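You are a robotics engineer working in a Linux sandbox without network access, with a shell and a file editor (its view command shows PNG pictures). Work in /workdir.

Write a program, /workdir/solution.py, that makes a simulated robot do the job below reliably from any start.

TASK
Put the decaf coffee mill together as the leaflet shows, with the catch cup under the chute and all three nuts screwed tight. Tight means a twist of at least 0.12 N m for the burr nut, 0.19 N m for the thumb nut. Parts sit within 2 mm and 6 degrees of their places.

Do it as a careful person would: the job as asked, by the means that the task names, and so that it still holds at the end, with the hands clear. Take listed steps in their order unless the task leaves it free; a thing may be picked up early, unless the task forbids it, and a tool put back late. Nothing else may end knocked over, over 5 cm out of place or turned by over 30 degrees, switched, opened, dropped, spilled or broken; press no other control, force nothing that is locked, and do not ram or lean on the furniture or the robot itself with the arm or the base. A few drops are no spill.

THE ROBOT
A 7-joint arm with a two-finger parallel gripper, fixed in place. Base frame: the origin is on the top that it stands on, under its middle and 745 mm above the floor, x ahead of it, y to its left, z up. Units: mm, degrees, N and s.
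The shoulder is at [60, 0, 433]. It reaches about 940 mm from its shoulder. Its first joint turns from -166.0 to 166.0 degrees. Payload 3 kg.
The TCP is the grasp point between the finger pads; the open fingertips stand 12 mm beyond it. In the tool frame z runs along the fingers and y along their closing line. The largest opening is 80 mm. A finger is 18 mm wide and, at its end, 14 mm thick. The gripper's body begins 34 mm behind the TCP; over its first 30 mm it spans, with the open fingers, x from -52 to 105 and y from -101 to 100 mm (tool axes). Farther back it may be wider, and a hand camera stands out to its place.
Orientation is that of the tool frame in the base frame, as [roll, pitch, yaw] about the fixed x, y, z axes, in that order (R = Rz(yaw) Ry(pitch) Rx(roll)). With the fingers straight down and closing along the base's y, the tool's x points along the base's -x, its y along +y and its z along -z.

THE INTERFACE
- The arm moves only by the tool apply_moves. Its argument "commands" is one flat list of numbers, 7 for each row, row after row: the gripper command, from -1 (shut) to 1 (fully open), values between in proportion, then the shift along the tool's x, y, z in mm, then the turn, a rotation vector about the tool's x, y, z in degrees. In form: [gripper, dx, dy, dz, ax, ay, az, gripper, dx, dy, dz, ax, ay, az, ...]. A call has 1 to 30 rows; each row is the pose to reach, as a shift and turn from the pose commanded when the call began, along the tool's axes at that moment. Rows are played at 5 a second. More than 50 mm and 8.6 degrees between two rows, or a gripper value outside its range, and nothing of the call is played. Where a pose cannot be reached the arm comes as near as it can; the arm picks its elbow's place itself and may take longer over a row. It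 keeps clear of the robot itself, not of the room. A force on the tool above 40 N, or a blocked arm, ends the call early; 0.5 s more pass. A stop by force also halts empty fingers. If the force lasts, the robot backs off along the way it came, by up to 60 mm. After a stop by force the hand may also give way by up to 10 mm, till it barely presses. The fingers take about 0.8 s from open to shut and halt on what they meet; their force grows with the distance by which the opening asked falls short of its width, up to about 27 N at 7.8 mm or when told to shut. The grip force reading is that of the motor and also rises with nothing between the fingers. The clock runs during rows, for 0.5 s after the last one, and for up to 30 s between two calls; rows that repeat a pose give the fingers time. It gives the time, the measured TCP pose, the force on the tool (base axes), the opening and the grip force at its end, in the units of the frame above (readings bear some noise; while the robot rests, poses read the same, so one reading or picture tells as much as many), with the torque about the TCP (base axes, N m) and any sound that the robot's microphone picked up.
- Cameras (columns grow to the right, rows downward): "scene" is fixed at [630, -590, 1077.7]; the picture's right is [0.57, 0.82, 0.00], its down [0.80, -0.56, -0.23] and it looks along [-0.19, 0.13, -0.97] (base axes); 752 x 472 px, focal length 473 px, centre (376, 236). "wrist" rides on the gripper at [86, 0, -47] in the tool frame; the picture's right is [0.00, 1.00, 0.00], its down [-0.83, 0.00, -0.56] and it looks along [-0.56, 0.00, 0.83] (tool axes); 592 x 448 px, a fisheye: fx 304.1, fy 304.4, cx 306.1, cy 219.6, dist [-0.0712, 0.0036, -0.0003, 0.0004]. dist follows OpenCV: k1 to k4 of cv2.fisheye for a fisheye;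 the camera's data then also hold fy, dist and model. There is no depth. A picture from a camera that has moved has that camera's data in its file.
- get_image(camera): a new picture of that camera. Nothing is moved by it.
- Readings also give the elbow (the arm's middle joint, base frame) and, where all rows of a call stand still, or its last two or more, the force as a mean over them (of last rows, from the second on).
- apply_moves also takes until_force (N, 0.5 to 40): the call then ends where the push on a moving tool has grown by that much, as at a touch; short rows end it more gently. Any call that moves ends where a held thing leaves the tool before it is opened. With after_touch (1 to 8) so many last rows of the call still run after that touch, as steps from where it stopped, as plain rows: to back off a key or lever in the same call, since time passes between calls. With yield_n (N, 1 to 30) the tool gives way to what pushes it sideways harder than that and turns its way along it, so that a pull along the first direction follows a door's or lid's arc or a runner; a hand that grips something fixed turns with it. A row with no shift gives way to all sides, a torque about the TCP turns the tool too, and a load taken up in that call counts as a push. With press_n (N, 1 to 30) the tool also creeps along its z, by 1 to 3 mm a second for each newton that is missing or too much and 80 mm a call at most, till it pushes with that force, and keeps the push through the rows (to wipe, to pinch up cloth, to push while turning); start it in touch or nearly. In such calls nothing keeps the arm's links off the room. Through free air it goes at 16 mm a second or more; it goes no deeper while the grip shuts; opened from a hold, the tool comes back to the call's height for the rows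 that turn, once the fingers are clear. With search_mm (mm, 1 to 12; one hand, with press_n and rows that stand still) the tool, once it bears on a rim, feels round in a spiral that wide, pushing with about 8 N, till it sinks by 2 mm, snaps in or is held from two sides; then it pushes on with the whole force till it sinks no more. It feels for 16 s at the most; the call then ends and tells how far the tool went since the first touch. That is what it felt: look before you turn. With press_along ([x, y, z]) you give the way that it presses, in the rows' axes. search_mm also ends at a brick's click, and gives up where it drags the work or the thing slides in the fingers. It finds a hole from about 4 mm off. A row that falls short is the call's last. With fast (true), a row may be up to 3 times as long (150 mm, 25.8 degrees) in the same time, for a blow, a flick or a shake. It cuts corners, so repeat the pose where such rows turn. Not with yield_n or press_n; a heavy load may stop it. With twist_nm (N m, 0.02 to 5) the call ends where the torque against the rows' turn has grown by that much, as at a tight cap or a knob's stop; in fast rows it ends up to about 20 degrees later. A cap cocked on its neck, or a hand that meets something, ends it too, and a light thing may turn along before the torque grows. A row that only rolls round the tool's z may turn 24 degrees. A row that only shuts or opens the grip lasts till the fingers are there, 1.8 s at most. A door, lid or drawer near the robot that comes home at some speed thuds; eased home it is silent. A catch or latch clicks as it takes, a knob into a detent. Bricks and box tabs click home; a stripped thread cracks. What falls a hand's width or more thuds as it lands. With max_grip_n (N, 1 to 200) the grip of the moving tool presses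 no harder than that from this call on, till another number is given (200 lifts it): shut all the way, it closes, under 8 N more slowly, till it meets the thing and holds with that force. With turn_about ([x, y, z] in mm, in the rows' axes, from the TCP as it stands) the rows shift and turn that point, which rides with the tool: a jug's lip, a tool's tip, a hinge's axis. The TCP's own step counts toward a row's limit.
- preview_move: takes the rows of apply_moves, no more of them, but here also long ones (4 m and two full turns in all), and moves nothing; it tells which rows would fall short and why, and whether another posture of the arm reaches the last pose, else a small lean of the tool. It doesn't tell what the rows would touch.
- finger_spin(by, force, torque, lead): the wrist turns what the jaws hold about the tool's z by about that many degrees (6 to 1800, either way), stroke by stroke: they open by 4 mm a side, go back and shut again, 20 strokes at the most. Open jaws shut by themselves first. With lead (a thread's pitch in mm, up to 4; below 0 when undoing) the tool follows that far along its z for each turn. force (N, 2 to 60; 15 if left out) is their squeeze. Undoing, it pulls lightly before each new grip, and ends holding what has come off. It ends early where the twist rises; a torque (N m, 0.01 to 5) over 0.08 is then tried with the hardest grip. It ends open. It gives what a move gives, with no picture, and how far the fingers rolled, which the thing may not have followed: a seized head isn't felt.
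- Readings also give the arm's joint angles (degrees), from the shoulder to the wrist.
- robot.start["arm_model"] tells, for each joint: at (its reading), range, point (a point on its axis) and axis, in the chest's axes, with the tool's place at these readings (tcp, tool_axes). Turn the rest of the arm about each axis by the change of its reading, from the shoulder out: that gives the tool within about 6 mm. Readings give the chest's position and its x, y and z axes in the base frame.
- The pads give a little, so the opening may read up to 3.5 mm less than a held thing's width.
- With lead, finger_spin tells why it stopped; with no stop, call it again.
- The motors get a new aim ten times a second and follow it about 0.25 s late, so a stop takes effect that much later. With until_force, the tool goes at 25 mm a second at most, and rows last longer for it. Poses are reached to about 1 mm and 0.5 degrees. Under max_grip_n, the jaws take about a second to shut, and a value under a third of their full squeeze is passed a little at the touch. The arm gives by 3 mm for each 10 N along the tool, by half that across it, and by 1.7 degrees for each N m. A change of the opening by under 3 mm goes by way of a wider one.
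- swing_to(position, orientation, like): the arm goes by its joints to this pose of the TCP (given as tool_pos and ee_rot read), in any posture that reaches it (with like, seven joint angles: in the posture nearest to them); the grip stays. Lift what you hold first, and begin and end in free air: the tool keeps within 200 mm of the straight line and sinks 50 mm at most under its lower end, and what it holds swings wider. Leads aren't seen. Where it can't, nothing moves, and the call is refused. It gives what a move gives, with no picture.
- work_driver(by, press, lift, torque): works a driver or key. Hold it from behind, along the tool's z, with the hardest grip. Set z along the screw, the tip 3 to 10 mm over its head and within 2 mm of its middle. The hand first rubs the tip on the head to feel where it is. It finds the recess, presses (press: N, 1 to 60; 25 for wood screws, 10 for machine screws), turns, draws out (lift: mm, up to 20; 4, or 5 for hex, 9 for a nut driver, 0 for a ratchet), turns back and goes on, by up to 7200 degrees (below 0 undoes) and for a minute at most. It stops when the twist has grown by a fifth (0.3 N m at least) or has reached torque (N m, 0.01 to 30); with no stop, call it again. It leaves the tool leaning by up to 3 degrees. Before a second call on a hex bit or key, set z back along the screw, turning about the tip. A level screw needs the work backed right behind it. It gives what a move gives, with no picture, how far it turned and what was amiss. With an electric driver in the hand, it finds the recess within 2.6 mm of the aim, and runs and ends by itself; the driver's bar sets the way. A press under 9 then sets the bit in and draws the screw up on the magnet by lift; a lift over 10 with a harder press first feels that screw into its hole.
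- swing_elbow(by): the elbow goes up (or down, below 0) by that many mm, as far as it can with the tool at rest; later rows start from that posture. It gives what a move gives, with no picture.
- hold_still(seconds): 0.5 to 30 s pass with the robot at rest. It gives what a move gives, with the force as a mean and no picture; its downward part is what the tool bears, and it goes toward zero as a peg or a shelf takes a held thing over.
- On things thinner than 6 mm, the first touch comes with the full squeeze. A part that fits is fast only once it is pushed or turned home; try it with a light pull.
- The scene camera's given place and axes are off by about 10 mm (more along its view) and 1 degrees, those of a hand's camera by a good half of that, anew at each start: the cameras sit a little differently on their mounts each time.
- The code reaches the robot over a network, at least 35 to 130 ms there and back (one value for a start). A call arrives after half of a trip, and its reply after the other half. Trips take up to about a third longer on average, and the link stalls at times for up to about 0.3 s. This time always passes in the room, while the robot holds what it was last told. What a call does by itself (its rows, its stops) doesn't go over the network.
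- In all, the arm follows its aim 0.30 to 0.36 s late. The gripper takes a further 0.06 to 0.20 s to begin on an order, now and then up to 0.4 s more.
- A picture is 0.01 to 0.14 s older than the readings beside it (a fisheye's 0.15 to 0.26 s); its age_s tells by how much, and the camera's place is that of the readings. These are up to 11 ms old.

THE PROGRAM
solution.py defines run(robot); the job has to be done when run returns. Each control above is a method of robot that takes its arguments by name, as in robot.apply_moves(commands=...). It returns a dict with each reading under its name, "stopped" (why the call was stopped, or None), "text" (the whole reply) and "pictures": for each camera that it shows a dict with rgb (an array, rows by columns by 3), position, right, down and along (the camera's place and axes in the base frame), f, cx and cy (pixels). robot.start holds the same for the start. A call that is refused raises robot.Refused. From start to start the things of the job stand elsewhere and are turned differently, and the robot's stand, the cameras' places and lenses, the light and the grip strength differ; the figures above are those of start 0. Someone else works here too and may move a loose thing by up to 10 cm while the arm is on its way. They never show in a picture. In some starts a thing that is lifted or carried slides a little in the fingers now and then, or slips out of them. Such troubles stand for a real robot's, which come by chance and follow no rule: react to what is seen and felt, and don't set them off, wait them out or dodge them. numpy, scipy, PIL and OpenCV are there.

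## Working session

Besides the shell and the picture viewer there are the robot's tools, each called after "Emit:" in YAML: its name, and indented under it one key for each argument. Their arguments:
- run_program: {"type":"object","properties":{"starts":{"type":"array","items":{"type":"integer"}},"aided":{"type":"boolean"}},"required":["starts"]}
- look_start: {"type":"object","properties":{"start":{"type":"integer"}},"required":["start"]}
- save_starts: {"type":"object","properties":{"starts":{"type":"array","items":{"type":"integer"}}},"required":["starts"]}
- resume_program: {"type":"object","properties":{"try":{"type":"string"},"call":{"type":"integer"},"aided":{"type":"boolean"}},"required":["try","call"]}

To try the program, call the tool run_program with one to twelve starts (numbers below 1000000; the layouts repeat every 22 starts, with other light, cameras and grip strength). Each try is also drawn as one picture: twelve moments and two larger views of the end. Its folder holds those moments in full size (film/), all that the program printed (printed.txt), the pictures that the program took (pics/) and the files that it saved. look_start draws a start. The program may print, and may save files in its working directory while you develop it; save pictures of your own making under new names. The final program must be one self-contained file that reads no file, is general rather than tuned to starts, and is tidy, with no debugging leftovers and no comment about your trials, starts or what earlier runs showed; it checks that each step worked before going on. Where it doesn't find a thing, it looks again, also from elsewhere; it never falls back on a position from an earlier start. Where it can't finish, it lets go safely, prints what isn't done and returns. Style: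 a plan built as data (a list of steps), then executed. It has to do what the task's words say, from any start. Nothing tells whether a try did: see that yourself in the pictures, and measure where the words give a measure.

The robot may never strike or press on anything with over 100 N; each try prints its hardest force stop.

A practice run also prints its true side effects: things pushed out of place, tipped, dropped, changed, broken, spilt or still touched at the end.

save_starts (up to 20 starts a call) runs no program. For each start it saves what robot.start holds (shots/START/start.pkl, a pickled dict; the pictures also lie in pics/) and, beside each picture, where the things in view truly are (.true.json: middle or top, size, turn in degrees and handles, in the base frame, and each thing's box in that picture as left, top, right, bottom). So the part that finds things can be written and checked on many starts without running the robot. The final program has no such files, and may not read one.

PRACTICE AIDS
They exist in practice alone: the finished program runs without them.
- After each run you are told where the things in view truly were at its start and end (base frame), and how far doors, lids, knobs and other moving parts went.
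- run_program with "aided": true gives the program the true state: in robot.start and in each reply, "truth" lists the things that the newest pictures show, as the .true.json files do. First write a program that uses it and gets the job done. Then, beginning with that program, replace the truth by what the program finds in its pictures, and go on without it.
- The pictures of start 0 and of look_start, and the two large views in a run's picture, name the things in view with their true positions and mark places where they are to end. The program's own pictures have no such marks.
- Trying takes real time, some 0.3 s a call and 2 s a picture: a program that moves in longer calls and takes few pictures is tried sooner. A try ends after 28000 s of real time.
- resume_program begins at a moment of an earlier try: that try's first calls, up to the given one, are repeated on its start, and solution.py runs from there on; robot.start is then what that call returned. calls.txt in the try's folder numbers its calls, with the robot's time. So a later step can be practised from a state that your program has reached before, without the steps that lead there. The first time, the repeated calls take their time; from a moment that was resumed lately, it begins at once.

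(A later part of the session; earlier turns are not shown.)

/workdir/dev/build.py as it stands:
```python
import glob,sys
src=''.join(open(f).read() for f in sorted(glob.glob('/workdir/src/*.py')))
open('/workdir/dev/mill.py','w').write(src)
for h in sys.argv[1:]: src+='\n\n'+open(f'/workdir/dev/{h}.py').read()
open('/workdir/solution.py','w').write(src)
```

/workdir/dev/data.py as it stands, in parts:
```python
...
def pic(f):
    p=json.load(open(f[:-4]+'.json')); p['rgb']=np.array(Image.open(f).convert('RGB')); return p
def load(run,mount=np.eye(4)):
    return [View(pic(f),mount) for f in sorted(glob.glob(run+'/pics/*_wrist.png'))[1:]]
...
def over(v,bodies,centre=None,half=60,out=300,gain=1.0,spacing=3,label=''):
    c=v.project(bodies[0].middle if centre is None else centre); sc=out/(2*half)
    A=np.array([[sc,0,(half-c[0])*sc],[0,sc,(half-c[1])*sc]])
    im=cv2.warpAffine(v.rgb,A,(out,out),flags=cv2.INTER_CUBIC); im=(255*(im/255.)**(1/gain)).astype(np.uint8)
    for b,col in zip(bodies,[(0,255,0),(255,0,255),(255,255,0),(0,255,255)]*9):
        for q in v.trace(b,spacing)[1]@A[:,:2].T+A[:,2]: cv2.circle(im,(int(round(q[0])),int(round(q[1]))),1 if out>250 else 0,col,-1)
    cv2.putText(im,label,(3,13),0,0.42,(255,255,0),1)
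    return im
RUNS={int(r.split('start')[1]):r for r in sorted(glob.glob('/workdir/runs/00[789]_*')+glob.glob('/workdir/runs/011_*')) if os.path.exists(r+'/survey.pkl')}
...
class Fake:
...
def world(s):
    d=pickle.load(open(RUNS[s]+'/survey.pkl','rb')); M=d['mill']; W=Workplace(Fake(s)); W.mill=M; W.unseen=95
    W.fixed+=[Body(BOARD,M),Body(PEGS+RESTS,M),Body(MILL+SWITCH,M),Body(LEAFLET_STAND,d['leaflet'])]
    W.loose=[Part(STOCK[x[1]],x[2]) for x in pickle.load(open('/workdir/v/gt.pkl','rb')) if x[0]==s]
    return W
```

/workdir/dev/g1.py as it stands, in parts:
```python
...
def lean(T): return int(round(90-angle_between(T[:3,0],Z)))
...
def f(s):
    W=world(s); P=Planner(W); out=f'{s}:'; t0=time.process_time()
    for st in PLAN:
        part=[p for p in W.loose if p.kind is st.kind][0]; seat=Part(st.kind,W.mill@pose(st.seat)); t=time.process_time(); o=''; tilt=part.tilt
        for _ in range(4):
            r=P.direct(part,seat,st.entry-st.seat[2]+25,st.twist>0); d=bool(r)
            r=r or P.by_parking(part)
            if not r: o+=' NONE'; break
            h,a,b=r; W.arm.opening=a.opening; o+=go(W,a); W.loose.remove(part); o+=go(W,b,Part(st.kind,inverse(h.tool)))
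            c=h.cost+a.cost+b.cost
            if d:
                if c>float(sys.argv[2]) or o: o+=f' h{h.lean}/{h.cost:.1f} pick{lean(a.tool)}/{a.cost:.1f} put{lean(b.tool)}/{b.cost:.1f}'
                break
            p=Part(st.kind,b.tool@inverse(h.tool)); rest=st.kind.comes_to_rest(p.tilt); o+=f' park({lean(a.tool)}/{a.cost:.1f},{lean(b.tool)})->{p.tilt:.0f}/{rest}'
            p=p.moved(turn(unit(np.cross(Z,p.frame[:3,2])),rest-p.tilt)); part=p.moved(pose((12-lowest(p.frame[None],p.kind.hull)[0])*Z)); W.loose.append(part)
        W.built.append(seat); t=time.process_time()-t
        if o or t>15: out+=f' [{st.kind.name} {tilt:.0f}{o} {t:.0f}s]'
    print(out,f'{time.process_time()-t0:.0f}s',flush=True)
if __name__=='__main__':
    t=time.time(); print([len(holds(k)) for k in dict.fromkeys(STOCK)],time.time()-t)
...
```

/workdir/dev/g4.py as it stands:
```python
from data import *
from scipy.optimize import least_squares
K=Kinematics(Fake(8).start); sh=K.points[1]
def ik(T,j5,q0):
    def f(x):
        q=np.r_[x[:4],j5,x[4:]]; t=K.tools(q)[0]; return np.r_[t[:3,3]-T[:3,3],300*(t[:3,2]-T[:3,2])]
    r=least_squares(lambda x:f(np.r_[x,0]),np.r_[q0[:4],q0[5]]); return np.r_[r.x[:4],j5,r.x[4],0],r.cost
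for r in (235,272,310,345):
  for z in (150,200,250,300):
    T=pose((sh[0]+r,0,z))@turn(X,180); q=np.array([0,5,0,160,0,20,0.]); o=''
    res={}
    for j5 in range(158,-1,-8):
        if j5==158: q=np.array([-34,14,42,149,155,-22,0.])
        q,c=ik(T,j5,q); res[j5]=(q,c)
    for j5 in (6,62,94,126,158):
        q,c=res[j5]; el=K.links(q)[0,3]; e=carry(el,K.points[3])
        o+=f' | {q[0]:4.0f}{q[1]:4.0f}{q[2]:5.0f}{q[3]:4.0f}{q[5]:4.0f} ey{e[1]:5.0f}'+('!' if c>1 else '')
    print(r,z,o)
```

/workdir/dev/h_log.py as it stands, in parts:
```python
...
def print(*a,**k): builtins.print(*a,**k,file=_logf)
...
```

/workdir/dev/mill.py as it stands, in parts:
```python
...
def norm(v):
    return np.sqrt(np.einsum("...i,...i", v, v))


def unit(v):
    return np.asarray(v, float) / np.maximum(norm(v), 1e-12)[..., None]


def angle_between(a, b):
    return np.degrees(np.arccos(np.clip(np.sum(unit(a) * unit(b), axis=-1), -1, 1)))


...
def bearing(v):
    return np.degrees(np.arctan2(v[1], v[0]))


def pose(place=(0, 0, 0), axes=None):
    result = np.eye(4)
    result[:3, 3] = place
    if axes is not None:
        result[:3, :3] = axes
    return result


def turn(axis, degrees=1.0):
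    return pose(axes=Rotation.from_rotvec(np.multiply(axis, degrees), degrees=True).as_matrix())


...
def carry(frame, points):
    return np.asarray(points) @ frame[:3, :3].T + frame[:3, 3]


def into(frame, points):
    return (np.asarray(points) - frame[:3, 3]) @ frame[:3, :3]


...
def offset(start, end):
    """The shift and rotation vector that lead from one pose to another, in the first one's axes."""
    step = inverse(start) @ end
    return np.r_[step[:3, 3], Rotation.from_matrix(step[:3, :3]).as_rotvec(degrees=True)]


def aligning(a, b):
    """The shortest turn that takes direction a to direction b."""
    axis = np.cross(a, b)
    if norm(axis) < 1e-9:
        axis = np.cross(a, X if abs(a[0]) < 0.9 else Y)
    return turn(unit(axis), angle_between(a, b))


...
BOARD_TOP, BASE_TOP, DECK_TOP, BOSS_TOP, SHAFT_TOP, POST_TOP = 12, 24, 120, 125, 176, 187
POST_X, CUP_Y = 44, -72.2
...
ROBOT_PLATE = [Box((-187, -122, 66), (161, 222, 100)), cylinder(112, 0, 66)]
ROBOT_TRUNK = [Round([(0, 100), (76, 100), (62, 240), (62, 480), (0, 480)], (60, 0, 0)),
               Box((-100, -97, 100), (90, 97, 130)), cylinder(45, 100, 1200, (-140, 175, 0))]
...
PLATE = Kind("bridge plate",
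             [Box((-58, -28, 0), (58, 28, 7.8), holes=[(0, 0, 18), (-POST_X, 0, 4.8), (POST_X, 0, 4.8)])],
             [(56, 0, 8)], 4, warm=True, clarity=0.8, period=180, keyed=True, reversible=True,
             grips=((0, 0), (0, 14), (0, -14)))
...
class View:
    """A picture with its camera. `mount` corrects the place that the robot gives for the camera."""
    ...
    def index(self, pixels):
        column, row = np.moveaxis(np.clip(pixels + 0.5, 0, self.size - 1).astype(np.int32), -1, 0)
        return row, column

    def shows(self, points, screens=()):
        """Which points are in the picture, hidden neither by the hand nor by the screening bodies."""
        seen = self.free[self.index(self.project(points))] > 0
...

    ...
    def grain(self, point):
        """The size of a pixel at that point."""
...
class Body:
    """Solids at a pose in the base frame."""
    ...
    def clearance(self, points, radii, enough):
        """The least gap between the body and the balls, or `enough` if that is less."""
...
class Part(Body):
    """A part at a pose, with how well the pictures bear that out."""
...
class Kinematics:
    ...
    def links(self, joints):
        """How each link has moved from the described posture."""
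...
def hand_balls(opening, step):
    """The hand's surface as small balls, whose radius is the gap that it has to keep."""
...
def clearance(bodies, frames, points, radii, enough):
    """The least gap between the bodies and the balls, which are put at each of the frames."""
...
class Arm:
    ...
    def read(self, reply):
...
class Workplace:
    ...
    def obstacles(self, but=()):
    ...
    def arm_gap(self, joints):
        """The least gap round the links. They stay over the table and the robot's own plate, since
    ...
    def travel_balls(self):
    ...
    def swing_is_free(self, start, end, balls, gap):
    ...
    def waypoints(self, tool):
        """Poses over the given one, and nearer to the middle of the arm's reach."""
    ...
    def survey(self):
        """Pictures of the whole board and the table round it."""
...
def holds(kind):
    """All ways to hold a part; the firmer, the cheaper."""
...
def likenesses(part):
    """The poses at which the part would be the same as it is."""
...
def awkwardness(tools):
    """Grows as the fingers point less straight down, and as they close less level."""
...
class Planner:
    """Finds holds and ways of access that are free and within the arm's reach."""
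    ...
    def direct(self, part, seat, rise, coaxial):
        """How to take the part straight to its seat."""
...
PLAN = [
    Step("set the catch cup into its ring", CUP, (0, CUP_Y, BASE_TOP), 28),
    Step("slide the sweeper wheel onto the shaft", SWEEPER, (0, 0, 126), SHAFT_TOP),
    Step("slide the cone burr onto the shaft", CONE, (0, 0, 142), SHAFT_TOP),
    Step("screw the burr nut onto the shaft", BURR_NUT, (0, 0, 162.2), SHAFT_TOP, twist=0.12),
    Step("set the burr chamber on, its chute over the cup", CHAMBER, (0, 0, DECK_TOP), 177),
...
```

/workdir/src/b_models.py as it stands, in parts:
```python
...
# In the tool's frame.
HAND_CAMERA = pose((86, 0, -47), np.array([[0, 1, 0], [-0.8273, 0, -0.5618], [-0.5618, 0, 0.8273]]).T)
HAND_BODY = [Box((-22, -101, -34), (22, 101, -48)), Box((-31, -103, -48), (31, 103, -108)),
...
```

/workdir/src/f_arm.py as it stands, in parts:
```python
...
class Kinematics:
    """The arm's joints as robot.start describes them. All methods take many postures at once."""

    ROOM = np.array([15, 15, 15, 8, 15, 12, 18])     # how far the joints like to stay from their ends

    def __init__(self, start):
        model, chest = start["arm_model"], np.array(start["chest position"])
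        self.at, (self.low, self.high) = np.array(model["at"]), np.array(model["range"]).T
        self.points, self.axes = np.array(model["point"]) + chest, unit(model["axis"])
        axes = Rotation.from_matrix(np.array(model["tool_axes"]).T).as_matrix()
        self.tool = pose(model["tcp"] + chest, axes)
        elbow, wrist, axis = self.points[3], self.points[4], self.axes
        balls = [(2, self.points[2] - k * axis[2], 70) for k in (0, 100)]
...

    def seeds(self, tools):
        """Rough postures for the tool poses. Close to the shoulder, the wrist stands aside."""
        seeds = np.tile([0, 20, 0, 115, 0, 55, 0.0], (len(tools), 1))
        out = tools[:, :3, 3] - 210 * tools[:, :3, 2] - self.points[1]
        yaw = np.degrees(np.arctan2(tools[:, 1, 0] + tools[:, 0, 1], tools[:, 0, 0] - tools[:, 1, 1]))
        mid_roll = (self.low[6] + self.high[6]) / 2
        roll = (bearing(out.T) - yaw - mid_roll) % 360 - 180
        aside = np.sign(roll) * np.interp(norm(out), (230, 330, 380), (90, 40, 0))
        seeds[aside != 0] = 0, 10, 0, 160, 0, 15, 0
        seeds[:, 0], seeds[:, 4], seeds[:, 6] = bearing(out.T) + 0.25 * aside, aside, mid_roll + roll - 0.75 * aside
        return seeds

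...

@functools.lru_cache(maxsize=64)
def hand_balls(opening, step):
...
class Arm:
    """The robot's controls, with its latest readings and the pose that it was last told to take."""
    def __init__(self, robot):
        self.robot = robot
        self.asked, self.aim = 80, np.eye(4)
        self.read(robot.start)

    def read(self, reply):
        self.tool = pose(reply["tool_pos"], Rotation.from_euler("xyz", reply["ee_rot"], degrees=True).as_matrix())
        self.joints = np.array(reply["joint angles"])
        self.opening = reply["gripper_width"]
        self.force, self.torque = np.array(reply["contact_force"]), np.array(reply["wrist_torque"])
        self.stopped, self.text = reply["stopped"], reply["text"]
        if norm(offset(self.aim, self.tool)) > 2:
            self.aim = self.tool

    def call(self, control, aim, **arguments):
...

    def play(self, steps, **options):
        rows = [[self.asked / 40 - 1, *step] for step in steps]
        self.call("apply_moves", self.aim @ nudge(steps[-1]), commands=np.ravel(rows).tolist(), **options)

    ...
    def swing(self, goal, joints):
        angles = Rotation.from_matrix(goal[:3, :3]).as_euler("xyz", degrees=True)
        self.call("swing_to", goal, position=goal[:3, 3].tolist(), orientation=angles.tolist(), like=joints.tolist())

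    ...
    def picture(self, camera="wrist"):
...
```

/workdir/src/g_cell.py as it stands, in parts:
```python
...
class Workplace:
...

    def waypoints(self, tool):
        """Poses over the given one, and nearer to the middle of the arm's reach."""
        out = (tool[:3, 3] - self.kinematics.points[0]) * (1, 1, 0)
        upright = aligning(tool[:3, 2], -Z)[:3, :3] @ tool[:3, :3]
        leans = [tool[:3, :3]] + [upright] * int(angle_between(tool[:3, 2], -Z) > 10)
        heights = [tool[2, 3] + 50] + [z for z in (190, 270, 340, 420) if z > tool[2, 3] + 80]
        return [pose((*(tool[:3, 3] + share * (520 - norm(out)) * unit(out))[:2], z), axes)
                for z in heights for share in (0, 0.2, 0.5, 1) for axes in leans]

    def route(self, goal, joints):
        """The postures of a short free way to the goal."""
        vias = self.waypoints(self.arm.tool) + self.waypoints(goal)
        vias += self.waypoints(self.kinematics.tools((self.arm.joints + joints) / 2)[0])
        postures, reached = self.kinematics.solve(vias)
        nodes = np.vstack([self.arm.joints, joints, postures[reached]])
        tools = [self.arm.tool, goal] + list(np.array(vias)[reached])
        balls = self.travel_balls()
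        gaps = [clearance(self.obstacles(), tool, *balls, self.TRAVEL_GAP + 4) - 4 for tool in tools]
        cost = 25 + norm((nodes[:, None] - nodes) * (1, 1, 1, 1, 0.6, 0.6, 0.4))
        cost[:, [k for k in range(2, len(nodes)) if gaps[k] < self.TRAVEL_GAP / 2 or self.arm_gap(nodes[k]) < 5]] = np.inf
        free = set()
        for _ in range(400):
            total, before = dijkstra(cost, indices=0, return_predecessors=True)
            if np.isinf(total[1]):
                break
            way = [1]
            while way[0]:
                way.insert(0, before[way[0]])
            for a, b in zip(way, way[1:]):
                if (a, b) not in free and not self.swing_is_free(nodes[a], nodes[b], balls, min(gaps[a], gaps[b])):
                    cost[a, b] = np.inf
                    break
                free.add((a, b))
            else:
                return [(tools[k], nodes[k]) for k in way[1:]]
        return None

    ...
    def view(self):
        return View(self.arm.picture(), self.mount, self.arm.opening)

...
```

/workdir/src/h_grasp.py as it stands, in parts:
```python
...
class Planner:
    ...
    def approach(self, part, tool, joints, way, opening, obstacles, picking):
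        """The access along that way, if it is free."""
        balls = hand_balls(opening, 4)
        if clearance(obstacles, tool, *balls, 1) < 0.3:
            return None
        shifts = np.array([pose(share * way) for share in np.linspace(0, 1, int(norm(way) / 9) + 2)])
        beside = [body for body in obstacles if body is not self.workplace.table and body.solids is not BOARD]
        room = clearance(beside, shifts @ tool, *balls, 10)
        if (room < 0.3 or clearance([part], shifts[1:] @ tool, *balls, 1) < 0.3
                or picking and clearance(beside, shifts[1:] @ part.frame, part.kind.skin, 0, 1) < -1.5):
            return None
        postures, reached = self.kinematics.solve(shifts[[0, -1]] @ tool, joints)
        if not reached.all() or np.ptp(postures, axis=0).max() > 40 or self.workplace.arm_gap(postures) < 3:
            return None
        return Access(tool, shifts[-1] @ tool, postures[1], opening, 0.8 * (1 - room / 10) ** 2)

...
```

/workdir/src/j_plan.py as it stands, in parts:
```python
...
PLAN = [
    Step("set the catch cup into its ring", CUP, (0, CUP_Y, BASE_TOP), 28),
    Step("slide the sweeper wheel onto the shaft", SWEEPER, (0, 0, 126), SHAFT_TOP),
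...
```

```bash
cd /workdir/dev; python3 - <<'EOF'
exec(open('g4.py').read().split('for r in')[0])
for r in (245,272,290,310):
  for z in (150,200,250,300):
    T=pose((sh[0]+r,0,z))@turn(X,180); q=np.array([0,-5,0,165,0,20,0.]); o=''
    for j5 in range(0,121,2):
        q,c=ik(T,j5,q)
        if j5 in (0,30,50,70,90,110):
            el=K.links(q)[0,3]; e=carry(el,K.points[3])
            o+=f' |{q[0]:5.0f}{q[1]:4.0f}{q[2]:5.0f}{q[3]:4.0f}{q[5]:4.0f} ey{e[1]:4.0f}'+('!' if c>1 else '')
    print(r,z,o)
print(K.low,K.high)
EOF
```

```text
245 150  |    0   2   -0 181  -3 ey  -0 |  -15   3   25 179  -3 ey  10 |   -2   4   18 177  -2 ey  21 |   42   6  -22 174   2 ey  50 |  101  27  -72 171  25 ey 176 |  125  86  -69 174  84 ey 305
245 200  |    0 -18    0 183  14 ey  -0 |  -14 -18   27 182  16 ey  43 |  -30 -21   50 180  21 ey  86 |  -47 -33   74 178  34 ey 166 |  -54 -70   91 176  70 ey 289 |  -46-115  109 178 115 ey 251
245 250  |    0 -36    0 183  32 ey  -0 |  -16 -38   28 182  36 ey  76 |  -30 -44   50 180  44 ey 146 |  -46 -64   71 178  65 ey 249 |  -54-109   89 176 109 ey 291 |  -47-146  107 178 145 ey 168
245 300  |    0 -49    0 181  48 ey  -0 |  -20 -52   30 180  53 ey 111 |  -37 -63   51 177  65 ey 206 |  -55 -93   70 174  95 ey 304 |  -77-152   74 172 153 ey 183 | -127-174   33 174 177 ey  54
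272 150  |    0   4   -0 176  -1 ey  -0 |   10   5   -1 175   0 ey  18 |   31   6  -16 173   2 ey  38 |   67  11  -47 170   9 ey  82 |  101  38  -73 167  36 ey 223 |  121  93  -70 170  90 ey 310
272 200  |    0 -13    0 179  14 ey  -0 |  -24 -14   35 177  16 ey  48 |  -44 -19   60 175  21 ey  95 |  -58 -33   80 173  35 ey 181 |  -61 -73   93 171  72 ey 305 |  -53-119  106 173 117 ey 259
272 250  |    0 -28    0 179  30 ey  -0 |  -22 -31   32 178  33 ey  78 |  -38 -39   54 175  41 ey 151 |  -53 -60   74 173  62 ey 257 |  -61-106   87 171 107 ey 306 |  -57-146  100 173 144 ey 183
272 300  |    0 -40    0 176  44 ey  -0 |  -24 -45   32 175  49 ey 110 |  -42 -56   53 173  60 ey 205 |  -59 -86   70 170  89 ey 309 |  -78-141   74 168 143 ey 227 | -108-169   52 170 171 ey  85
290 150  |    0   6   -0 173   1 ey  -0 |   18   6  -10 172   2 ey  24 |   41   8  -26 170   5 ey  49 |   72  15  -53 167  12 ey 101 |  100  44  -73 165  41 ey 245 |  118  97  -71 167  93 ey 311
290 200  |    0 -10    0 176  14 ey  -0 |  -34 -12   43 174  17 ey  51 |  -53 -18   69 172  22 ey 102 |  -64 -34   85 169  37 ey 190 |  -65 -74   94 168  74 ey 312 |  -58-121  104 169 118 ey 263
290 250  |    0 -24    0 176  29 ey  -0 |  -26 -27   35 174  32 ey  80 |  -43 -36   58 172  41 ey 154 |  -58 -58   76 169  61 ey 261 |  -65-105   87 168 105 ey 313 |  -63-145   96 169 143 ey 192
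290 300  |    0 -35    0 174  42 ey  -0 |  -27 -40   34 172  47 ey 110 |  -45 -52   56 170  58 ey 205 |  -62 -82   71 167  86 ey 310 |  -79-136   74 165 138 ey 248 | -105-165   56 167 167 ey 104
310 150  |    0   7   -0 170   3 ey   0 |   24   8  -15 169   4 ey  29 |   46  10  -33 166   7 ey  60 |   74  19  -56 163  17 ey 121 |   98  49  -73 162  46 ey 263 |  114 101  -72 163  95 ey 311
310 200  |   -0  -7    0 172  15 ey  -0 |  -46 -10   56 171  17 ey  55 |  -63 -18   77 169  23 ey 109 |  -70 -36   89 166  38 ey 200 |  -69 -76   94 164  75 ey 317 |  -62-122  102 166 118 ey 266
310 250  |    0 -20    0 172  28 ey  -0 |  -32 -24   40 171  31 ey  82 |  -50 -34   63 169  40 ey 157 |  -62 -57   78 166  61 ey 264 |  -69-103   86 164 104 ey 318 |  -69-144   92 166 141 ey 202
310 300  |    0 -30    0 170  40 ey  -0 |  -31 -36   37 169  45 ey 110 |  -49 -49   58 167  57 ey 204 |  -65 -79   72 164  84 ey 310 |  -81-130   74 162 133 ey 266 | -104-161   58 164 163 ey 124
[-164.  -99. -164.    6. -164.  -33. -209.] [164.  99. 164. 174. 164. 179. 119.]
```

```bash
cd /workdir && python3 - <<'EOF'
s=open('src/f_arm.py').read()
i=s.index('    def seeds(self'); j=s.index('@functools.lru_cache(maxsize=64)')
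s=s[:i]+'''    def seeds(self, tools, flip):
        """Rough postures for the tool poses, with the wrist straight (0) or turned over (1, -1)."""
        out = tools[:, :3, 3] - 210 * tools[:, :3, 2] - self.points[1]
        seeds = np.where(norm(out)[:, None] < 380, [0, 0, 0, 160, 0, 20, 0.0], [0, 20, 0, 115, 0, 55, 0])
        if flip:
            seeds[:] = -35 * flip, 14, 42 * flip, 149, self.FLIP * flip, -22, -150 * flip
        yaw = np.degrees(np.arctan2(tools[:, 1, 0] + tools[:, 0, 1], tools[:, 0, 0] - tools[:, 1, 1]))
        dead = (self.low[6] + self.high[6]) / 2 - 180
        seeds[:, 0] += bearing(out.T)
        seeds[:, 6] = (seeds[:, 6] + bearing(out.T) + 180 - yaw - dead) % 360 + dead
        return seeds

    def refine(self, tools, joints, rounds=6):
        """Postures near the given ones for the tool poses, and which of them reach their pose."""
        low, high = self.low + self.MARGIN, self.high - self.MARGIN
        joints = np.clip(np.broadcast_to(joints, (len(tools), 7)), low, high)
        easy = np.outer(self.FLIP * np.round(joints[:, 4] / 200), np.eye(7)[4])
        for ease in [1.0] * rounds + [0.0] * 5:
            links = self.links(joints)
            now = links[:, 6] @ self.tool
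            twist = Rotation.from_matrix(tools[:, :3, :3] @ now[:, :3, :3].transpose(0, 2, 1)).as_rotvec()
            miss = np.hstack([tools[:, :3, 3] - now[:, :3, 3], 300 * twist])
            axes = np.einsum("njab,jb->nja", links[..., :3, :3], self.axes)
            pivots = np.einsum("njab,jb->nja", links[..., :3, :3], self.points) + links[..., :3, 3]
            terms = np.radians(np.concatenate([np.cross(axes, now[:, None, :3, 3] - pivots), 300 * axes], 2))
            cramped = joints - np.clip(joints, self.low + self.ROOM, self.high - self.ROOM)
            springs = ease * np.array([0, 0, 0.03, 0, 0.004, 0, 0])
            stops = ease * np.array([1, 1, 1, 4, 10, 1, 1]) / 20 * (cramped != 0)
            stuck = (1 - ease) * 100 * ((joints <= low) | (joints >= high))
            matrix = terms @ terms.transpose(0, 2, 1) + (springs + stops + stuck + 0.03)[..., None] * np.eye(7)
            pull = terms @ miss[..., None] - (springs * (joints - easy) + stops * cramped)[..., None]
            step = np.linalg.solve(matrix, pull)[..., 0]
            joints = np.clip(joints + step / np.maximum(np.abs(step).max(axis=1) / 20, 1)[:, None], low, high)
        return joints, (norm(miss) < 0.5) & (np.abs(self.elbow_lean(joints)) < 35) & (joints[:, 3] > 36)

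    def solve(self, tools):
        """Postures with the elbow up for the tool poses, and which of them reach their pose. Where
        the elbow can't bend enough, close to the shoulder, the wrist turns over."""
        tools = np.asarray(tools).reshape(-1, 4, 4)
        joints, reached = self.refine(tools, self.seeds(tools, 0), 16)
        for flip in (1, -1):
            close = np.flatnonzero((joints[:, 3] > 165) | (np.abs(joints[:, 4]) > 100))
            if len(close):
                flipped, better = self.refine(tools[close], self.seeds(tools[close], flip), 10)
                better &= ~reached[close] | (self.strain(flipped) < self.strain(joints[close]))
                joints[close[better]], reached[close[better]] = flipped[better], True
        return joints, reached

    @staticmethod
    def elbow_lean(joints):
        return np.degrees(np.arcsin(np.prod(np.sin(np.radians(joints[..., 1:3])), axis=-1)))

    def strain(self, joints):
        """Grows as a posture nears the joints' ends, leans the elbow or twists the forearm."""
        room = np.minimum(joints - self.low, self.high - joints) / (1.3 * self.ROOM)
        room[..., 3] = np.minimum(room[..., 3], (joints[..., 3] - 30) / 20)
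        return (np.sum(np.maximum(1 - room, 0) ** 2, axis=-1) + (self.elbow_lean(joints) / 25) ** 2
                + (joints[..., 4] / 130) ** 2)


'''+s[j:]
s=s.replace('''    ROOM = np.array([15, 15, 15, 8, 15, 12, 18])     # how far the joints like to stay from their ends
''','''    MARGIN = np.array([4, 4, 4, 2, 4, 3, 4])         # how far the joints have to stay from their ends
    ROOM = np.array([15, 15, 15, 8, 8, 12, 18])      # and how far they like to
    FLIP = 155
''')
s=s.replace('''        self.asked, self.aim = 80, np.eye(4)''','''        self.asked, self.aim, self.bias = 80, np.eye(4), np.eye(4)''')
s=s.replace('''        self.tool = pose(reply["tool_pos"], Rotation.from_euler("xyz", reply["ee_rot"], degrees=True).as_matrix())
''','''        axes = Rotation.from_euler("xyz", reply["ee_rot"], degrees=True).as_matrix()
        self.tool = self.bias @ pose(reply["tool_pos"], axes)
''')
s=s.replace('''        self.call("swing_to", goal, position=goal[:3, 3].tolist(), orientation=angles.tolist(), like=joints.tolist())''','''        place = into(self.bias, goal[:3, 3])
        self.call("swing_to", goal, position=place.tolist(), orientation=angles.tolist(), like=joints.tolist())''')
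s=s.replace('''    def play(self, steps''','''    def agree_with(self, view):
        """Rids the readings of the small shift by which they differ from the hand camera's place."""
        shift = pose(view.tool[:3, 3] - self.tool[:3, 3])
        self.bias, self.tool, self.aim = shift @ self.bias, shift @ self.tool, shift @ self.aim

    def play(self, steps''')
open('src/f_arm.py','w').write(s)
s=open('src/g_cell.py').read()
s=s.replace('''        return View(self.arm.picture(), self.mount, self.arm.opening)''','''        view = View(self.arm.picture(), self.mount, self.arm.opening)
        self.arm.agree_with(view)
        return view''')
open('src/g_cell.py','w').write(s)
s=open('src/h_grasp.py').read()
s=s.replace('self.kinematics.solve(shifts[[0, -1]] @ tool, joints)','self.kinematics.refine(shifts[[0, -1]] @ tool, joints)')
open('src/h_grasp.py','w').write(s)
s=open('src/b_models.py').read()
s=s.replace('pose((86, 0, -47), np.array([[0, 1, 0], [-0.8273, 0, -0.5618], [-0.5618, 0, 0.8273]]).T)','pose((86, 0, -46.6)) @ turn(Y, -34.23) @ turn(Z, 90)')
open('src/b_models.py','w').write(s)
EOF
python3 dev/build.py; cd dev; python3 -c "
from data import *
o=np.array([offset(Arm(Fake(s)).tool,View(Fake(s).start['pictures']['wrist']).tool) for s in range(22)]); print(o.mean(0))
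K=Kinematics(Fake(8).start); sh=K.points[1]
for r in (245,272,290,304,312,330):
  for z in (150,190,215,240):
    T=np.array([pose((sh[0]+r,0,z))@turn(Z,y)@turn(X,180) for y in range(0,360,15)]); q,ok=K.solve(T)
    k=np.argmin(K.strain(q)+100*~ok); print(r,z,ok.sum(),q[k].round(),K.strain(q[k]).round(2))
"
```

```text
[-0.07 -0.04  0.04 -0.    0.   -0.02]
245 150 24 [ -11.   16.   18.  152.  157.  -13. -166.] 1.6
245 190 24 [ -34.   10.   40.  153.  160.  -20. -170.] 1.99
245 215 24 [ -61.    9.   67.  154.  160.  -24. -170.] 2.19
245 240 24 [ -89.   10.   96.  154.  160.  -29. -170.] 2.58
272 150 24 [ -37.    7.   21.  172.  -55.    3. -186.] 0.84
272 190 24 [-29.  13.  34. 148. 159. -22.  84.] 1.99
272 215 24 [ -46.   11.   52.  149.  160.  -26. -171.] 2.31
272 240 0 [  24.  -22.  -31.  172.  -22.   31. -165.] 0.87
290 150 24 [ -19.    6.   10.  172.  -30.    2. -174.] 0.71
290 190 24 [ -27.   15.   32.  145.  159.  -23. -171.] 2.02
290 215 24 [  50.  -25.  -66.  172.  -53.   29. -190.] 1.69
290 240 1 [  46.  -34.  -62.  172.  -52.   38. -190.] 2.25
304 150 24 [  -0.    7.    0.  171.   -0.    2. -180.] 0.52
304 190 24 [  51.   -8.  -60.  172.  -30.   14. -205.] 1.41
304 215 24 [  36.  -15.  -45.  172.  -30.   22. -205.] 1.56
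304 240 1 [  31.  -22.  -40.  172.  -30.   29. -205.] 1.7
312 150 24 [  -0.    7.    0.  170.   -0.    3. -180.] 0.35
312 190 24 [   0.   -4.    0.  171.   -0.   13. -180.] 0.57
312 215 24 [   0.  -11.   -0.  172.   -0.   19. -180.] 0.64
312 240 24 [   0.  -17.   -0.  172.   -0.   25. -180.] 0.63
330 150 24 [   0.    9.   -0.  167.   -0.    5. -180.] 0.09
330 190 24 [   0.   -2.    0.  168.   -0.   13. -180.] 0.21
330 215 24 [   0.   -8.    0.  169.   -0.   19. -180.] 0.25
330 240 24 [   0.  -14.    0.  169.   -0.   25. -180.] 0.24
```

```bash
cd /workdir/dev; cat > g5.py <<'EOF'
from data import *
s,k=int(sys.argv[1]),int(sys.argv[2])
W=world(s); P=Planner(W); st=PLAN[k]
for t in PLAN[:k]:
    W.loose.remove([p for p in W.loose if p.kind is t.kind][0]); W.built.append(Part(t.kind,W.mill@pose(t.seat)))
part=[p for p in W.loose if p.kind is st.kind][0]; seat=Part(st.kind,W.mill@pose(st.seat))
h,a,b=P.direct(part,seat,st.entry-st.seat[2]+25,st.twist>0)
print(part.middle,a.hover,a.joints,a.opening,W.arm_gap(a.joints)); W.arm.opening=a.opening
vias=W.waypoints(a.hover); q,ok=W.kinematics.solve(vias); balls=W.travel_balls()
g0=clearance(W.obstacles(),a.hover,*balls,26)-4; print(g0)
for v,qq,o in zip(vias,q,ok):
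    g=clearance(W.obstacles(),v,*balls,26)-4
    print(v[:3,3].round(),qq.round(),o,round(g),round(W.arm_gap(qq)),o and W.swing_is_free(qq,a.joints,balls,min(g,g0)))
EOF
python3 g5.py 14 7
```

```text
[249.6  -54.62  23.  ] [[  0.87  -0.49  -0.08 249.83]
 [ -0.49  -0.87   0.04 -54.75]
 [ -0.09   0.    -1.    88.49]
 [  0.     0.     0.     1.  ]] [-11.24  26.72   7.64 156.45 140.55  -2.01  64.88] 30.8 38
22
[250. -55. 138.] [ -11.   18.  -14.  157. -157.  -12.  -18.] True 22 38 False
[312. -73. 138.] [  14.    8.  -18.  172.   43.    7. -198.] True 22 38 False
[ 405. -100.  138.] [ -16.   13.    1.  159.    5.   13. -171.] True 22 38 False
[ 560. -144.  138.] [ -17.   28.    0.  128.    2.   28. -169.] True 22 38 False
[250. -55. 190.] [  22.    9.  -46.  159. -160.  -21.  -13.] True 22 38 False
[312. -73. 190.] [  10.   16.  -32.  147. -159.  -26.  -11.] True 22 38 False
[ 405. -100.  190.] [ -16.    2.    0.  160.    3.   22. -169.] True 22 38 False
[ 560. -144.  190.] [ -16.   21.    0.  130.    2.   34. -168.] True 22 38 False
[250. -55. 270.] [ -63.  -71.   65.  172.   57.   81. -205.] False 22 -164 False
[312. -73. 270.] [ -64.  -52.   62.  172.   54.   60. -205.] False 22 -117 False
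[ 405. -100.  270.] [ -16.  -13.   -0.  160.    2.   38. -168.] True 22 38 False
[ 560. -144.  270.] [ -16.   11.    0.  129.    2.   44. -168.] True 22 38 False
[250. -55. 340.] [ -61.  -80.   48.  172.   43.   91. -205.] False 22 -164 False
[312. -73. 340.] [ -17.  -45.   -0.  172.    1.   59. -168.] True 22 -38 False
[ 405. -100.  340.] [ -16.  -23.   -0.  156.    1.   52. -168.] True 22 38 False
[ 560. -144.  340.] [ -16.    4.    0.  127.    1.   54. -168.] True 22 38 False
[250. -55. 420.] [ -17.  -69.   -0.  170.    1.   84. -168.] True 22 -105 False
[312. -73. 420.] [ -17.  -52.   -0.  163.    1.   74. -167.] True 22 -60 False
[ 405. -100.  420.] [ -17.  -30.   -0.  149.    1.   66. -167.] True 22 25 False
[ 560. -144.  420.] [ -16.   -1.   -0.  121.    1.   65. -167.] True 22 38 False
```

```bash
cd /workdir && python3 - <<'EOF'
s=open('src/g_cell.py').read()
i=s.index('    def waypoints(self'); j=s.index('        free = set()')
s=s[:i]+'''    def waypoints(self, joints):
        """Postures over the given one, and nearer to the middle of the arm's reach."""
        tool = self.kinematics.tools(joints)[0]
        out = (tool[:3, 3] - self.kinematics.points[0]) * (1, 1, 0)
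        upright = aligning(tool[:3, 2], -Z)[:3, :3] @ tool[:3, :3]
        leans = [tool[:3, :3]] + [upright] * int(angle_between(tool[:3, 2], -Z) > 10)
        heights = [tool[2, 3] + 40] + [z for z in (170, 230, 290, 370) if z > tool[2, 3] + 60]
        inward, reached = self.kinematics.solve([
            pose((*(tool[:3, 3] + share * (520 - norm(out)) * unit(out))[:2], z), axes)
            for z in heights for share in (0.2, 0.5, 1) for axes in leans])
        over, close = self.kinematics.refine(np.array([pose(up * Z) @ tool for up in (30, 70, 120, 180, 250)]), joints)
        raised = joints - np.array([(0, back, 0, bend, 0, 0, 0) for back in (8, 18, 30) for bend in (0, 15)])
        return np.vstack([inward[reached], over[close], raised[raised[:, 3] > 36]])

    def route(self, goal, joints):
        """The poses and postures of a short free way to the goal. A load is carried low."""
        ends = [self.arm.joints, joints]
        nodes = np.vstack(ends + [self.waypoints(posture) for posture in ends + [np.mean(ends, axis=0)]])
        tools = np.array([self.arm.tool, goal, *self.kinematics.tools(nodes[2:])])
        balls = self.travel_balls()
        gaps = [clearance(self.obstacles(), tool, *balls, self.TRAVEL_GAP + 4) - 4 for tool in tools]
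        cost = 25 + norm((nodes[:, None] - nodes) * (1, 1, 1, 1, 0.6, 0.6, 0.4))
        cost += tools[:, 2, 3] / 4 * (self.load is not None)
        cost[:, [k for k in range(2, len(nodes)) if gaps[k] < self.TRAVEL_GAP / 2 or self.arm_gap(nodes[k]) < 5]] = np.inf
'''+s[j:]
open('src/g_cell.py','w').write(s)
s=open('src/j_plan.py').read()
s=s.replace('(0, CUP_Y, BASE_TOP), 28','(0, CUP_Y, 27), 30')
open('src/j_plan.py','w').write(s)
s=open('dev/g1.py').read()
s=s.replace('st.entry-st.seat[2]+25','st.entry-st.seat[2]+18').replace("put{lean(b.tool)}/{b.cost:.1f}'","put{lean(b.tool)}/{b.cost:.1f}'+f' j5={a.joints[4]:.0f},{b.joints[4]:.0f}'*int(max(abs(a.joints[4]),abs(b.joints[4]))>60)")
open('dev/g1.py','w').write(s)
EOF
python3 dev/build.py; cd dev; timeout 570 python3 g1.py "[8,2,14,3,18,0,7,1]" 4
```

```text
[721, 938, 3784, 4008, 2243, 904, 4267, 1471, 4624, 360, 1442] 11.837221145629883
2: [bridge plate 0 NONE 4s] 78s
8: [cone burr 0 park(-25/0.6,-25)->0/0 h0/1.6 pick0/0.0 put0/1.6 j5=-0,160 23s] [burr chamber 0 24s] [spring 0 16s] [bridge plate 0 NONE 3s] [thumb nut 0 NONE 4s] [thumb nut 0 NONE 4s] 128s
14: 63s
3: [spring 90 h-50/1.9 pick40/0.8 put-50/2.9 j5=4,129 4s] [bridge plate 0 NONE 29s] 85s
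18: [cone burr 0 park(30/1.2,30)->0/0 h0/1.6 pick0/0.0 put0/0.2 17s] [spring 89 NONE 4s] [bridge plate 0 NONE 3s] [thumb nut 0 NONE 6s] [thumb nut 0 NONE 6s] [hopper lid 16 35s] 112s
0: [burr chamber 13 park(-2/0.0,-15)->0/0 h0/0.8 pick0/0.0 put0/0.5 20s] [ring burr 0 15s] [thumb nut 0 NONE 6s] 88s
7: [bridge plate 0 NONE 4s] [thumb nut 0 park(40/2.2,40)->0/0 h0/0.8 pick0/0.0 put0/0.5 8s] [thumb nut 28 NONE 6s] 60s
1: [burr nut 0 park(5/0.5,5)->0/0 h0/0.7 pick0/0.0 put0/0.2 5s] [spring 0 23s] [bridge plate 0 NOROUTE h5/1.0 pick5/0.1 put5/0.2 14s] [thumb nut 0 park(-15/0.6,-15)->0/0 h0/0.8 pick0/0.0 put0/0.5 12s] 101s
```

```bash
cd /workdir/dev; cat > g2.py <<'EOF'
from data import *
from collections import Counter
def setup(s,k,idx=0):
    W=world(s); P=Planner(W); st=PLAN[k]
    for t in PLAN[:k]:
        if t.kind is not st.kind: W.loose.remove([p for p in W.loose if p.kind is t.kind][0])
        W.built.append(Part(t.kind,W.mill@pose(t.seat)))
    return W,P,st,[p for p in W.loose if p.kind is st.kind][idx],Part(st.kind,W.mill@pose(st.seat))
def name(W,b):
    return b.kind.name if isinstance(b,Part) else 'table' if b is W.table else 'trunk' if b is W.trunk else ['rplate','board','pegs','mill','leaflet'][W.fixed.index(b)]
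def why(s,k,put,idx=0,maxn=400):
    W,P,st,part,seat=setup(s,k,idx); fr=likenesses(seat if put else part); res={}
    print(s,st.kind.name,'put' if put else 'pick',part.middle,into(W.mill,part.middle),round(part.tilt))
    hs=[h for h in holds(st.kind) if awkwardness(fr@h.tool).min()<np.inf and (not put or h.coaxial or not st.twist)]
    hs=hs[::max(1,len(hs)//maxn)]
    for h in hs:
        c=res.setdefault(15*round(h.lean/15),Counter()); tools=fr@h.tool; tools=tools[awkwardness(tools)<np.inf]; balls=hand_balls(h.width+5,12); free=[]
        for t in tools:
            hit=[b for b in W.obstacles([part]) if clearance([b],t,*balls,1)<=0]
            if hit: c[name(W,hit[0])]+=1
            else: free.append(t)
        if free:
            q,ok=W.kinematics.solve(free); c['ik']+=int((~ok).sum())
            for qq in q[ok]: c['armgap' if W.arm_gap(qq)<3 else 'OK']+=1
    for l in sorted(res): print('  ',l,dict(res[l]))
if __name__=='__main__':
    for a in eval(sys.argv[1]): why(*a)
EOF
python3 g2.py "[(2,8,0),(2,8,1),(8,8,0),(8,8,1),(3,8,1),(18,8,0),(18,9,0,0),(18,9,0,1),(8,9,0,0),(8,9,0,1),(8,9,1),(8,10,1)]"
```

```text
2 bridge plate pick [244.47  88.11  27.9 ] [165.05   9.79  27.9 ] 0
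   -180 {'rplate': 48}
   -165 {'rplate': 60, 'hopper': 9, 'board': 3}
   -150 {'rplate': 50, 'hopper': 14, 'board': 10, 'mill': 4}
   -135 {'rplate': 20, 'hopper': 8, 'board': 1, 'mill': 11}
   -120 {'rplate': 4, 'hopper': 2, 'mill': 2}
   -60 {'table': 8}
   -45 {'table': 52, 'rplate': 3, 'board': 3}
   -30 {'table': 8, 'rplate': 51, 'board': 11, 'mill': 14}
   -15 {'rplate': 60, 'board': 3, 'mill': 9}
   0 {'rplate': 72}
   15 {'rplate': 60, 'board': 3, 'hopper': 9}
   30 {'board': 8, 'rplate': 48, 'hopper': 14, 'mill': 4}
   45 {'board': 4, 'rplate': 22, 'hopper': 8, 'mill': 10}
   60 {'hopper': 1, 'rplate': 3, 'mill': 2}
   120 {'table': 12}
   135 {'table': 44, 'board': 5, 'rplate': 5}
   150 {'mill': 13, 'rplate': 49, 'board': 12, 'table': 10}
   165 {'rplate': 60, 'mill': 8, 'board': 4}
   180 {'rplate': 24}
2 bridge plate put [244.47  88.11  27.9 ] [165.05   9.79  27.9 ] 0
   -180 {'ik': 0, 'OK': 48}
   -165 {'ik': 0, 'OK': 72}
   -150 {'ik': 0, 'OK': 60, 'mill': 18}
   -135 {'ik': 0, 'OK': 16, 'mill': 24}
   -120 {'mill': 4, 'ik': 0, 'OK': 4}
   -60 {'mill': 4, 'ik': 2, 'OK': 2}
   -45 {'mill': 36, 'ik': 11, 'OK': 11}
   -30 {'mill': 16, 'ik': 1, 'OK': 67}
   -15 {'ik': 5, 'OK': 65, 'mill': 2}
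   0 {'ik': 0, 'OK': 72}
   15 {'ik': 0, 'OK': 72}
   30 {'ik': 0, 'OK': 50, 'mill': 24}
   45 {'mill': 22, 'ik': 0, 'OK': 22}
   60 {'mill': 2, 'ik': 0, 'OK': 4}
   120 {'mill': 8, 'ik': 2, 'OK': 2}
   135 {'mill': 30, 'ik': 12, 'OK': 12}
   150 {'ik': 0, 'OK': 64, 'mill': 20}
   165 {'ik': 6, 'OK': 64, 'mill': 2}
   180 {'ik': 0, 'OK': 24}
8 bridge plate pick [208.71 123.66  27.9 ] [164.94   9.92  27.9 ] 0
   -180 {'rplate': 48}
   -165 {'rplate': 57, 'trunk': 15}
   -150 {'trunk': 30, 'rplate': 48}
   -135 {'trunk': 12, 'rplate': 28}
   -120 {'trunk': 2, 'rplate': 6}
   -60 {'table': 8}
   -45 {'table': 52, 'trunk': 3, 'rplate': 3}
   -30 {'table': 8, 'rplate': 47, 'trunk': 29}
   -15 {'trunk': 15, 'rplate': 57}
   0 {'rplate': 72}
   15 {'rplate': 57, 'trunk': 15}
   30 {'rplate': 44, 'trunk': 30}
   45 {'rplate': 30, 'trunk': 14}
   60 {'rplate': 5, 'trunk': 1}
   120 {'table': 12}
   135 {'table': 44, 'rplate': 5, 'trunk': 5}
   150 {'rplate': 45, 'trunk': 29, 'table': 10}
   165 {'rplate': 57, 'trunk': 15}
   180 {'rplate': 24}
8 bridge plate put [208.71 123.66  27.9 ] [164.94   9.92  27.9 ] 0
   -180 {'ik': 0, 'OK': 48}
   -165 {'ik': 0, 'OK': 72}
   -150 {'ik': 6, 'OK': 54, 'mill': 18}
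   -135 {'ik': 8, 'OK': 8, 'mill': 24}
   -120 {'mill': 4, 'ik': 2, 'OK': 2}
   -60 {'mill': 4, 'ik': 0, 'OK': 4}
   -45 {'mill': 36, 'ik': 9, 'OK': 13}
   -30 {'mill': 16, 'ik': 6, 'OK': 62}
   -15 {'ik': 0, 'OK': 70, 'mill': 2}
   0 {'ik': 0, 'OK': 72}
   15 {'ik': 0, 'OK': 72}
   30 {'ik': 4, 'OK': 46, 'mill': 24}
   45 {'mill': 22, 'ik': 11, 'OK': 11}
   60 {'mill': 2, 'ik': 2, 'OK': 2}
   120 {'mill': 8, 'ik': 0, 'OK': 4}
   135 {'mill': 30, 'ik': 11, 'OK': 13}
   150 {'ik': 6, 'OK': 58, 'mill': 20}
   165 {'ik': 0, 'OK': 70, 'mill': 2}
   180 {'ik': 0, 'OK': 24}
3 bridge plate put [244.24 159.08  27.9 ] [165.2    9.75  27.9 ] 0
   -180 {'ik': 0, 'OK': 48}
   -165 {'ik': 0, 'OK': 72}
   -150 {'ik': 0, 'OK': 60, 'mill': 18}
   -135 {'ik': 0, 'OK': 16, 'mill': 24}
   -120 {'mill': 4, 'ik': 0, 'OK': 4}
   -60 {'mill': 4, 'ik': 0, 'OK': 4}
   -45 {'mill': 36, 'ik': 0, 'OK': 22}
   -30 {'mill': 16, 'ik': 0, 'OK': 68}
   -15 {'ik': 0, 'OK': 70, 'mill': 2}
   0 {'ik': 0, 'OK': 72}
   15 {'ik': 0, 'OK': 72}
   30 {'ik': 0, 'OK': 50, 'mill': 24}
   45 {'mill': 22, 'ik': 0, 'OK': 22}
   60 {'mill': 2, 'ik': 0, 'OK': 4}
   120 {'mill': 8, 'ik': 0, 'OK': 4}
   135 {'mill': 30, 'ik': 0, 'OK': 24}
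   150 {'ik': 0, 'OK': 64, 'mill': 20}
   165 {'ik': 0, 'OK': 70, 'mill': 2}
   180 {'ik': 0, 'OK': 24}
18 bridge plate pick [109.24 234.94  27.9 ] [165.23  10.2   27.9 ] 0
   -180 {'rplate': 48}
   -165 {'rplate': 72}
   -150 {'rplate': 78}
   -135 {'rplate': 40}
   -120 {'rplate': 8}
   -60 {'table': 8}
   -45 {'table': 52, 'rplate': 6}
   -30 {'table': 8, 'rplate': 76}
   -15 {'rplate': 72}
   0 {'rplate': 72}
   15 {'rplate': 72}
   30 {'rplate': 74}
   45 {'rplate': 44}
   60 {'rplate': 6}
   120 {'table': 12}
   135 {'table': 44, 'rplate': 10}
   150 {'rplate': 74, 'table': 10}
   165 {'rplate': 72}
   180 {'rplate': 24}
18 thumb nut pick [253.52 144.24   7.  ] [ 21.07 101.09   7.  ] 0
   -60 {'table': 1032}
   -45 {'table': 1488}
   -30 {'table': 1200, 'board': 100, 'rplate': 234, 'leaflet': 2}
   -15 {'table': 960, 'board': 162, 'rplate': 437, 'mill': 1}
   0 {'table': 888, 'board': 144, 'rplate': 528}
   15 {'table': 1008, 'board': 163, 'rplate': 412, 'mill': 1}
   30 {'table': 1104, 'rplate': 275, 'board': 127, 'ik': 0, 'armgap': 3, 'mill': 3}
   45 {'table': 1176, 'rplate': 209, 'leaflet': 6, 'board': 115, 'ik': 0, 'armgap': 5, 'mill': 1}
   60 {'table': 960, 'rplate': 30, 'leaflet': 3, 'board': 15}
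18 thumb nut pick [-11.4  433.77  19.  ] [ 285.6  -188.79   19.  ] 0
   -60 {'table': 1032}
   -45 {'table': 1488}
   -30 {'table': 336, 'board': 780, 'hopper lid': 30, 'hopper': 31, 'ik': 69, 'OK': 286, 'pegs': 2, 'armgap': 2}
   -15 {'board': 888, 'ik': 19, 'OK': 579, 'table': 72, 'hopper': 2}
   0 {'board': 888, 'ik': 0, 'OK': 672}
   15 {'table': 72, 'board': 936, 'ik': 17, 'OK': 559}
   30 {'board': 960, 'ik': 89, 'OK': 316, 'table': 144, 'armgap': 3}
   45 {'board': 984, 'hopper lid': 62, 'ik': 64, 'OK': 192, 'table': 192, 'armgap': 18}
   60 {'table': 504, 'board': 378, 'hopper lid': 56, 'hopper': 2, 'ik': 8, 'OK': 50, 'armgap': 10}
8 thumb nut pick [178.85  21.82   7.  ] [113.99 103.03   7.  ] 0
   -60 {'table': 1032}
   -45 {'table': 1488}
   -30 {'table': 1200, 'rplate': 104, 'trunk': 232}
   -15 {'table': 960, 'rplate': 126, 'trunk': 474}
   0 {'table': 888, 'trunk': 666, 'rplate': 6}
   15 {'table': 1008, 'trunk': 576}
   30 {'table': 1104, 'trunk': 391, 'rplate': 17}
   45 {'table': 1176, 'trunk': 231, 'rplate': 80, 'board': 25}
   60 {'table': 960, 'trunk': 28, 'rplate': 14, 'board': 6}
8 thumb nut pick [472.23 122.85  19.  ] [ -21.88 -175.94   19.  ] 0
   -60 {'table': 1032}
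   -45 {'table': 1488}
   -30 {'table': 336, 'board': 820, 'ik': 10, 'OK': 170, 'catch cup': 139, 'mill': 55, 'armgap': 6}
   -15 {'board': 888, 'catch cup': 310, 'ik': 8, 'OK': 242, 'armgap': 38, 'table': 72, 'mill': 2}
   0 {'board': 888, 'catch cup': 338, 'ik': 0, 'OK': 334}
   15 {'table': 72, 'board': 936, 'catch cup': 250, 'ik': 15, 'armgap': 64, 'OK': 247}
   30 {'board': 960, 'catch cup': 228, 'ik': 7, 'armgap': 9, 'OK': 162, 'table': 144, 'mill': 2}
   45 {'board': 984, 'mill': 87, 'catch cup': 98, 'ik': 0, 'OK': 151, 'table': 192}
   60 {'table': 504, 'board': 413, 'ik': 0, 'OK': 65, 'mill': 16, 'catch cup': 10}
8 thumb nut put [178.85  21.82   7.  ] [113.99 103.03   7.  ] 0
   0 {'bridge plate': 140, 'ring burr': 28, 'ik': 0, 'OK': 144}
8 thumb nut put [178.85  21.82   7.  ] [113.99 103.03   7.  ] 0
   0 {'bridge plate': 140, 'ring burr': 28, 'ik': 0, 'OK': 144}
```

```bash
cd /workdir/dev; python3 -c "
from data import *
rows=[]
for s in (2,8,18):
    W=world(s); d=pickle.load(open(RUNS[s]+'/survey.pkl','rb'))
    p=[p for p in W.loose if p.kind is PLATE][0]; c=(p.middle*2+np.array([60,50,60]))/3
    v=View(pic(f'../shots/{s}/pics/000_scene.png'))
    a=over(v,[Body(ROBOT_PLATE)],c,half=100,out=420,gain=1.8,spacing=4)
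    vs=[v for v in load(RUNS[s],d['mount']) if v.shows(np.array([c,p.middle])).all()]; v=min(vs,key=lambda v:v.grain(c)+angle_between(c-v.eye,v.frame[:3,2])/80)
    rows.append(np.vstack([a,over(v,[Body(ROBOT_PLATE),Body(ROBOT_TRUNK)],c,half=200,out=420,gain=1.8,spacing=9)]))
Image.fromarray(np.hstack(rows)).save('../v/a.png')
"
```

```text
(no output)
```

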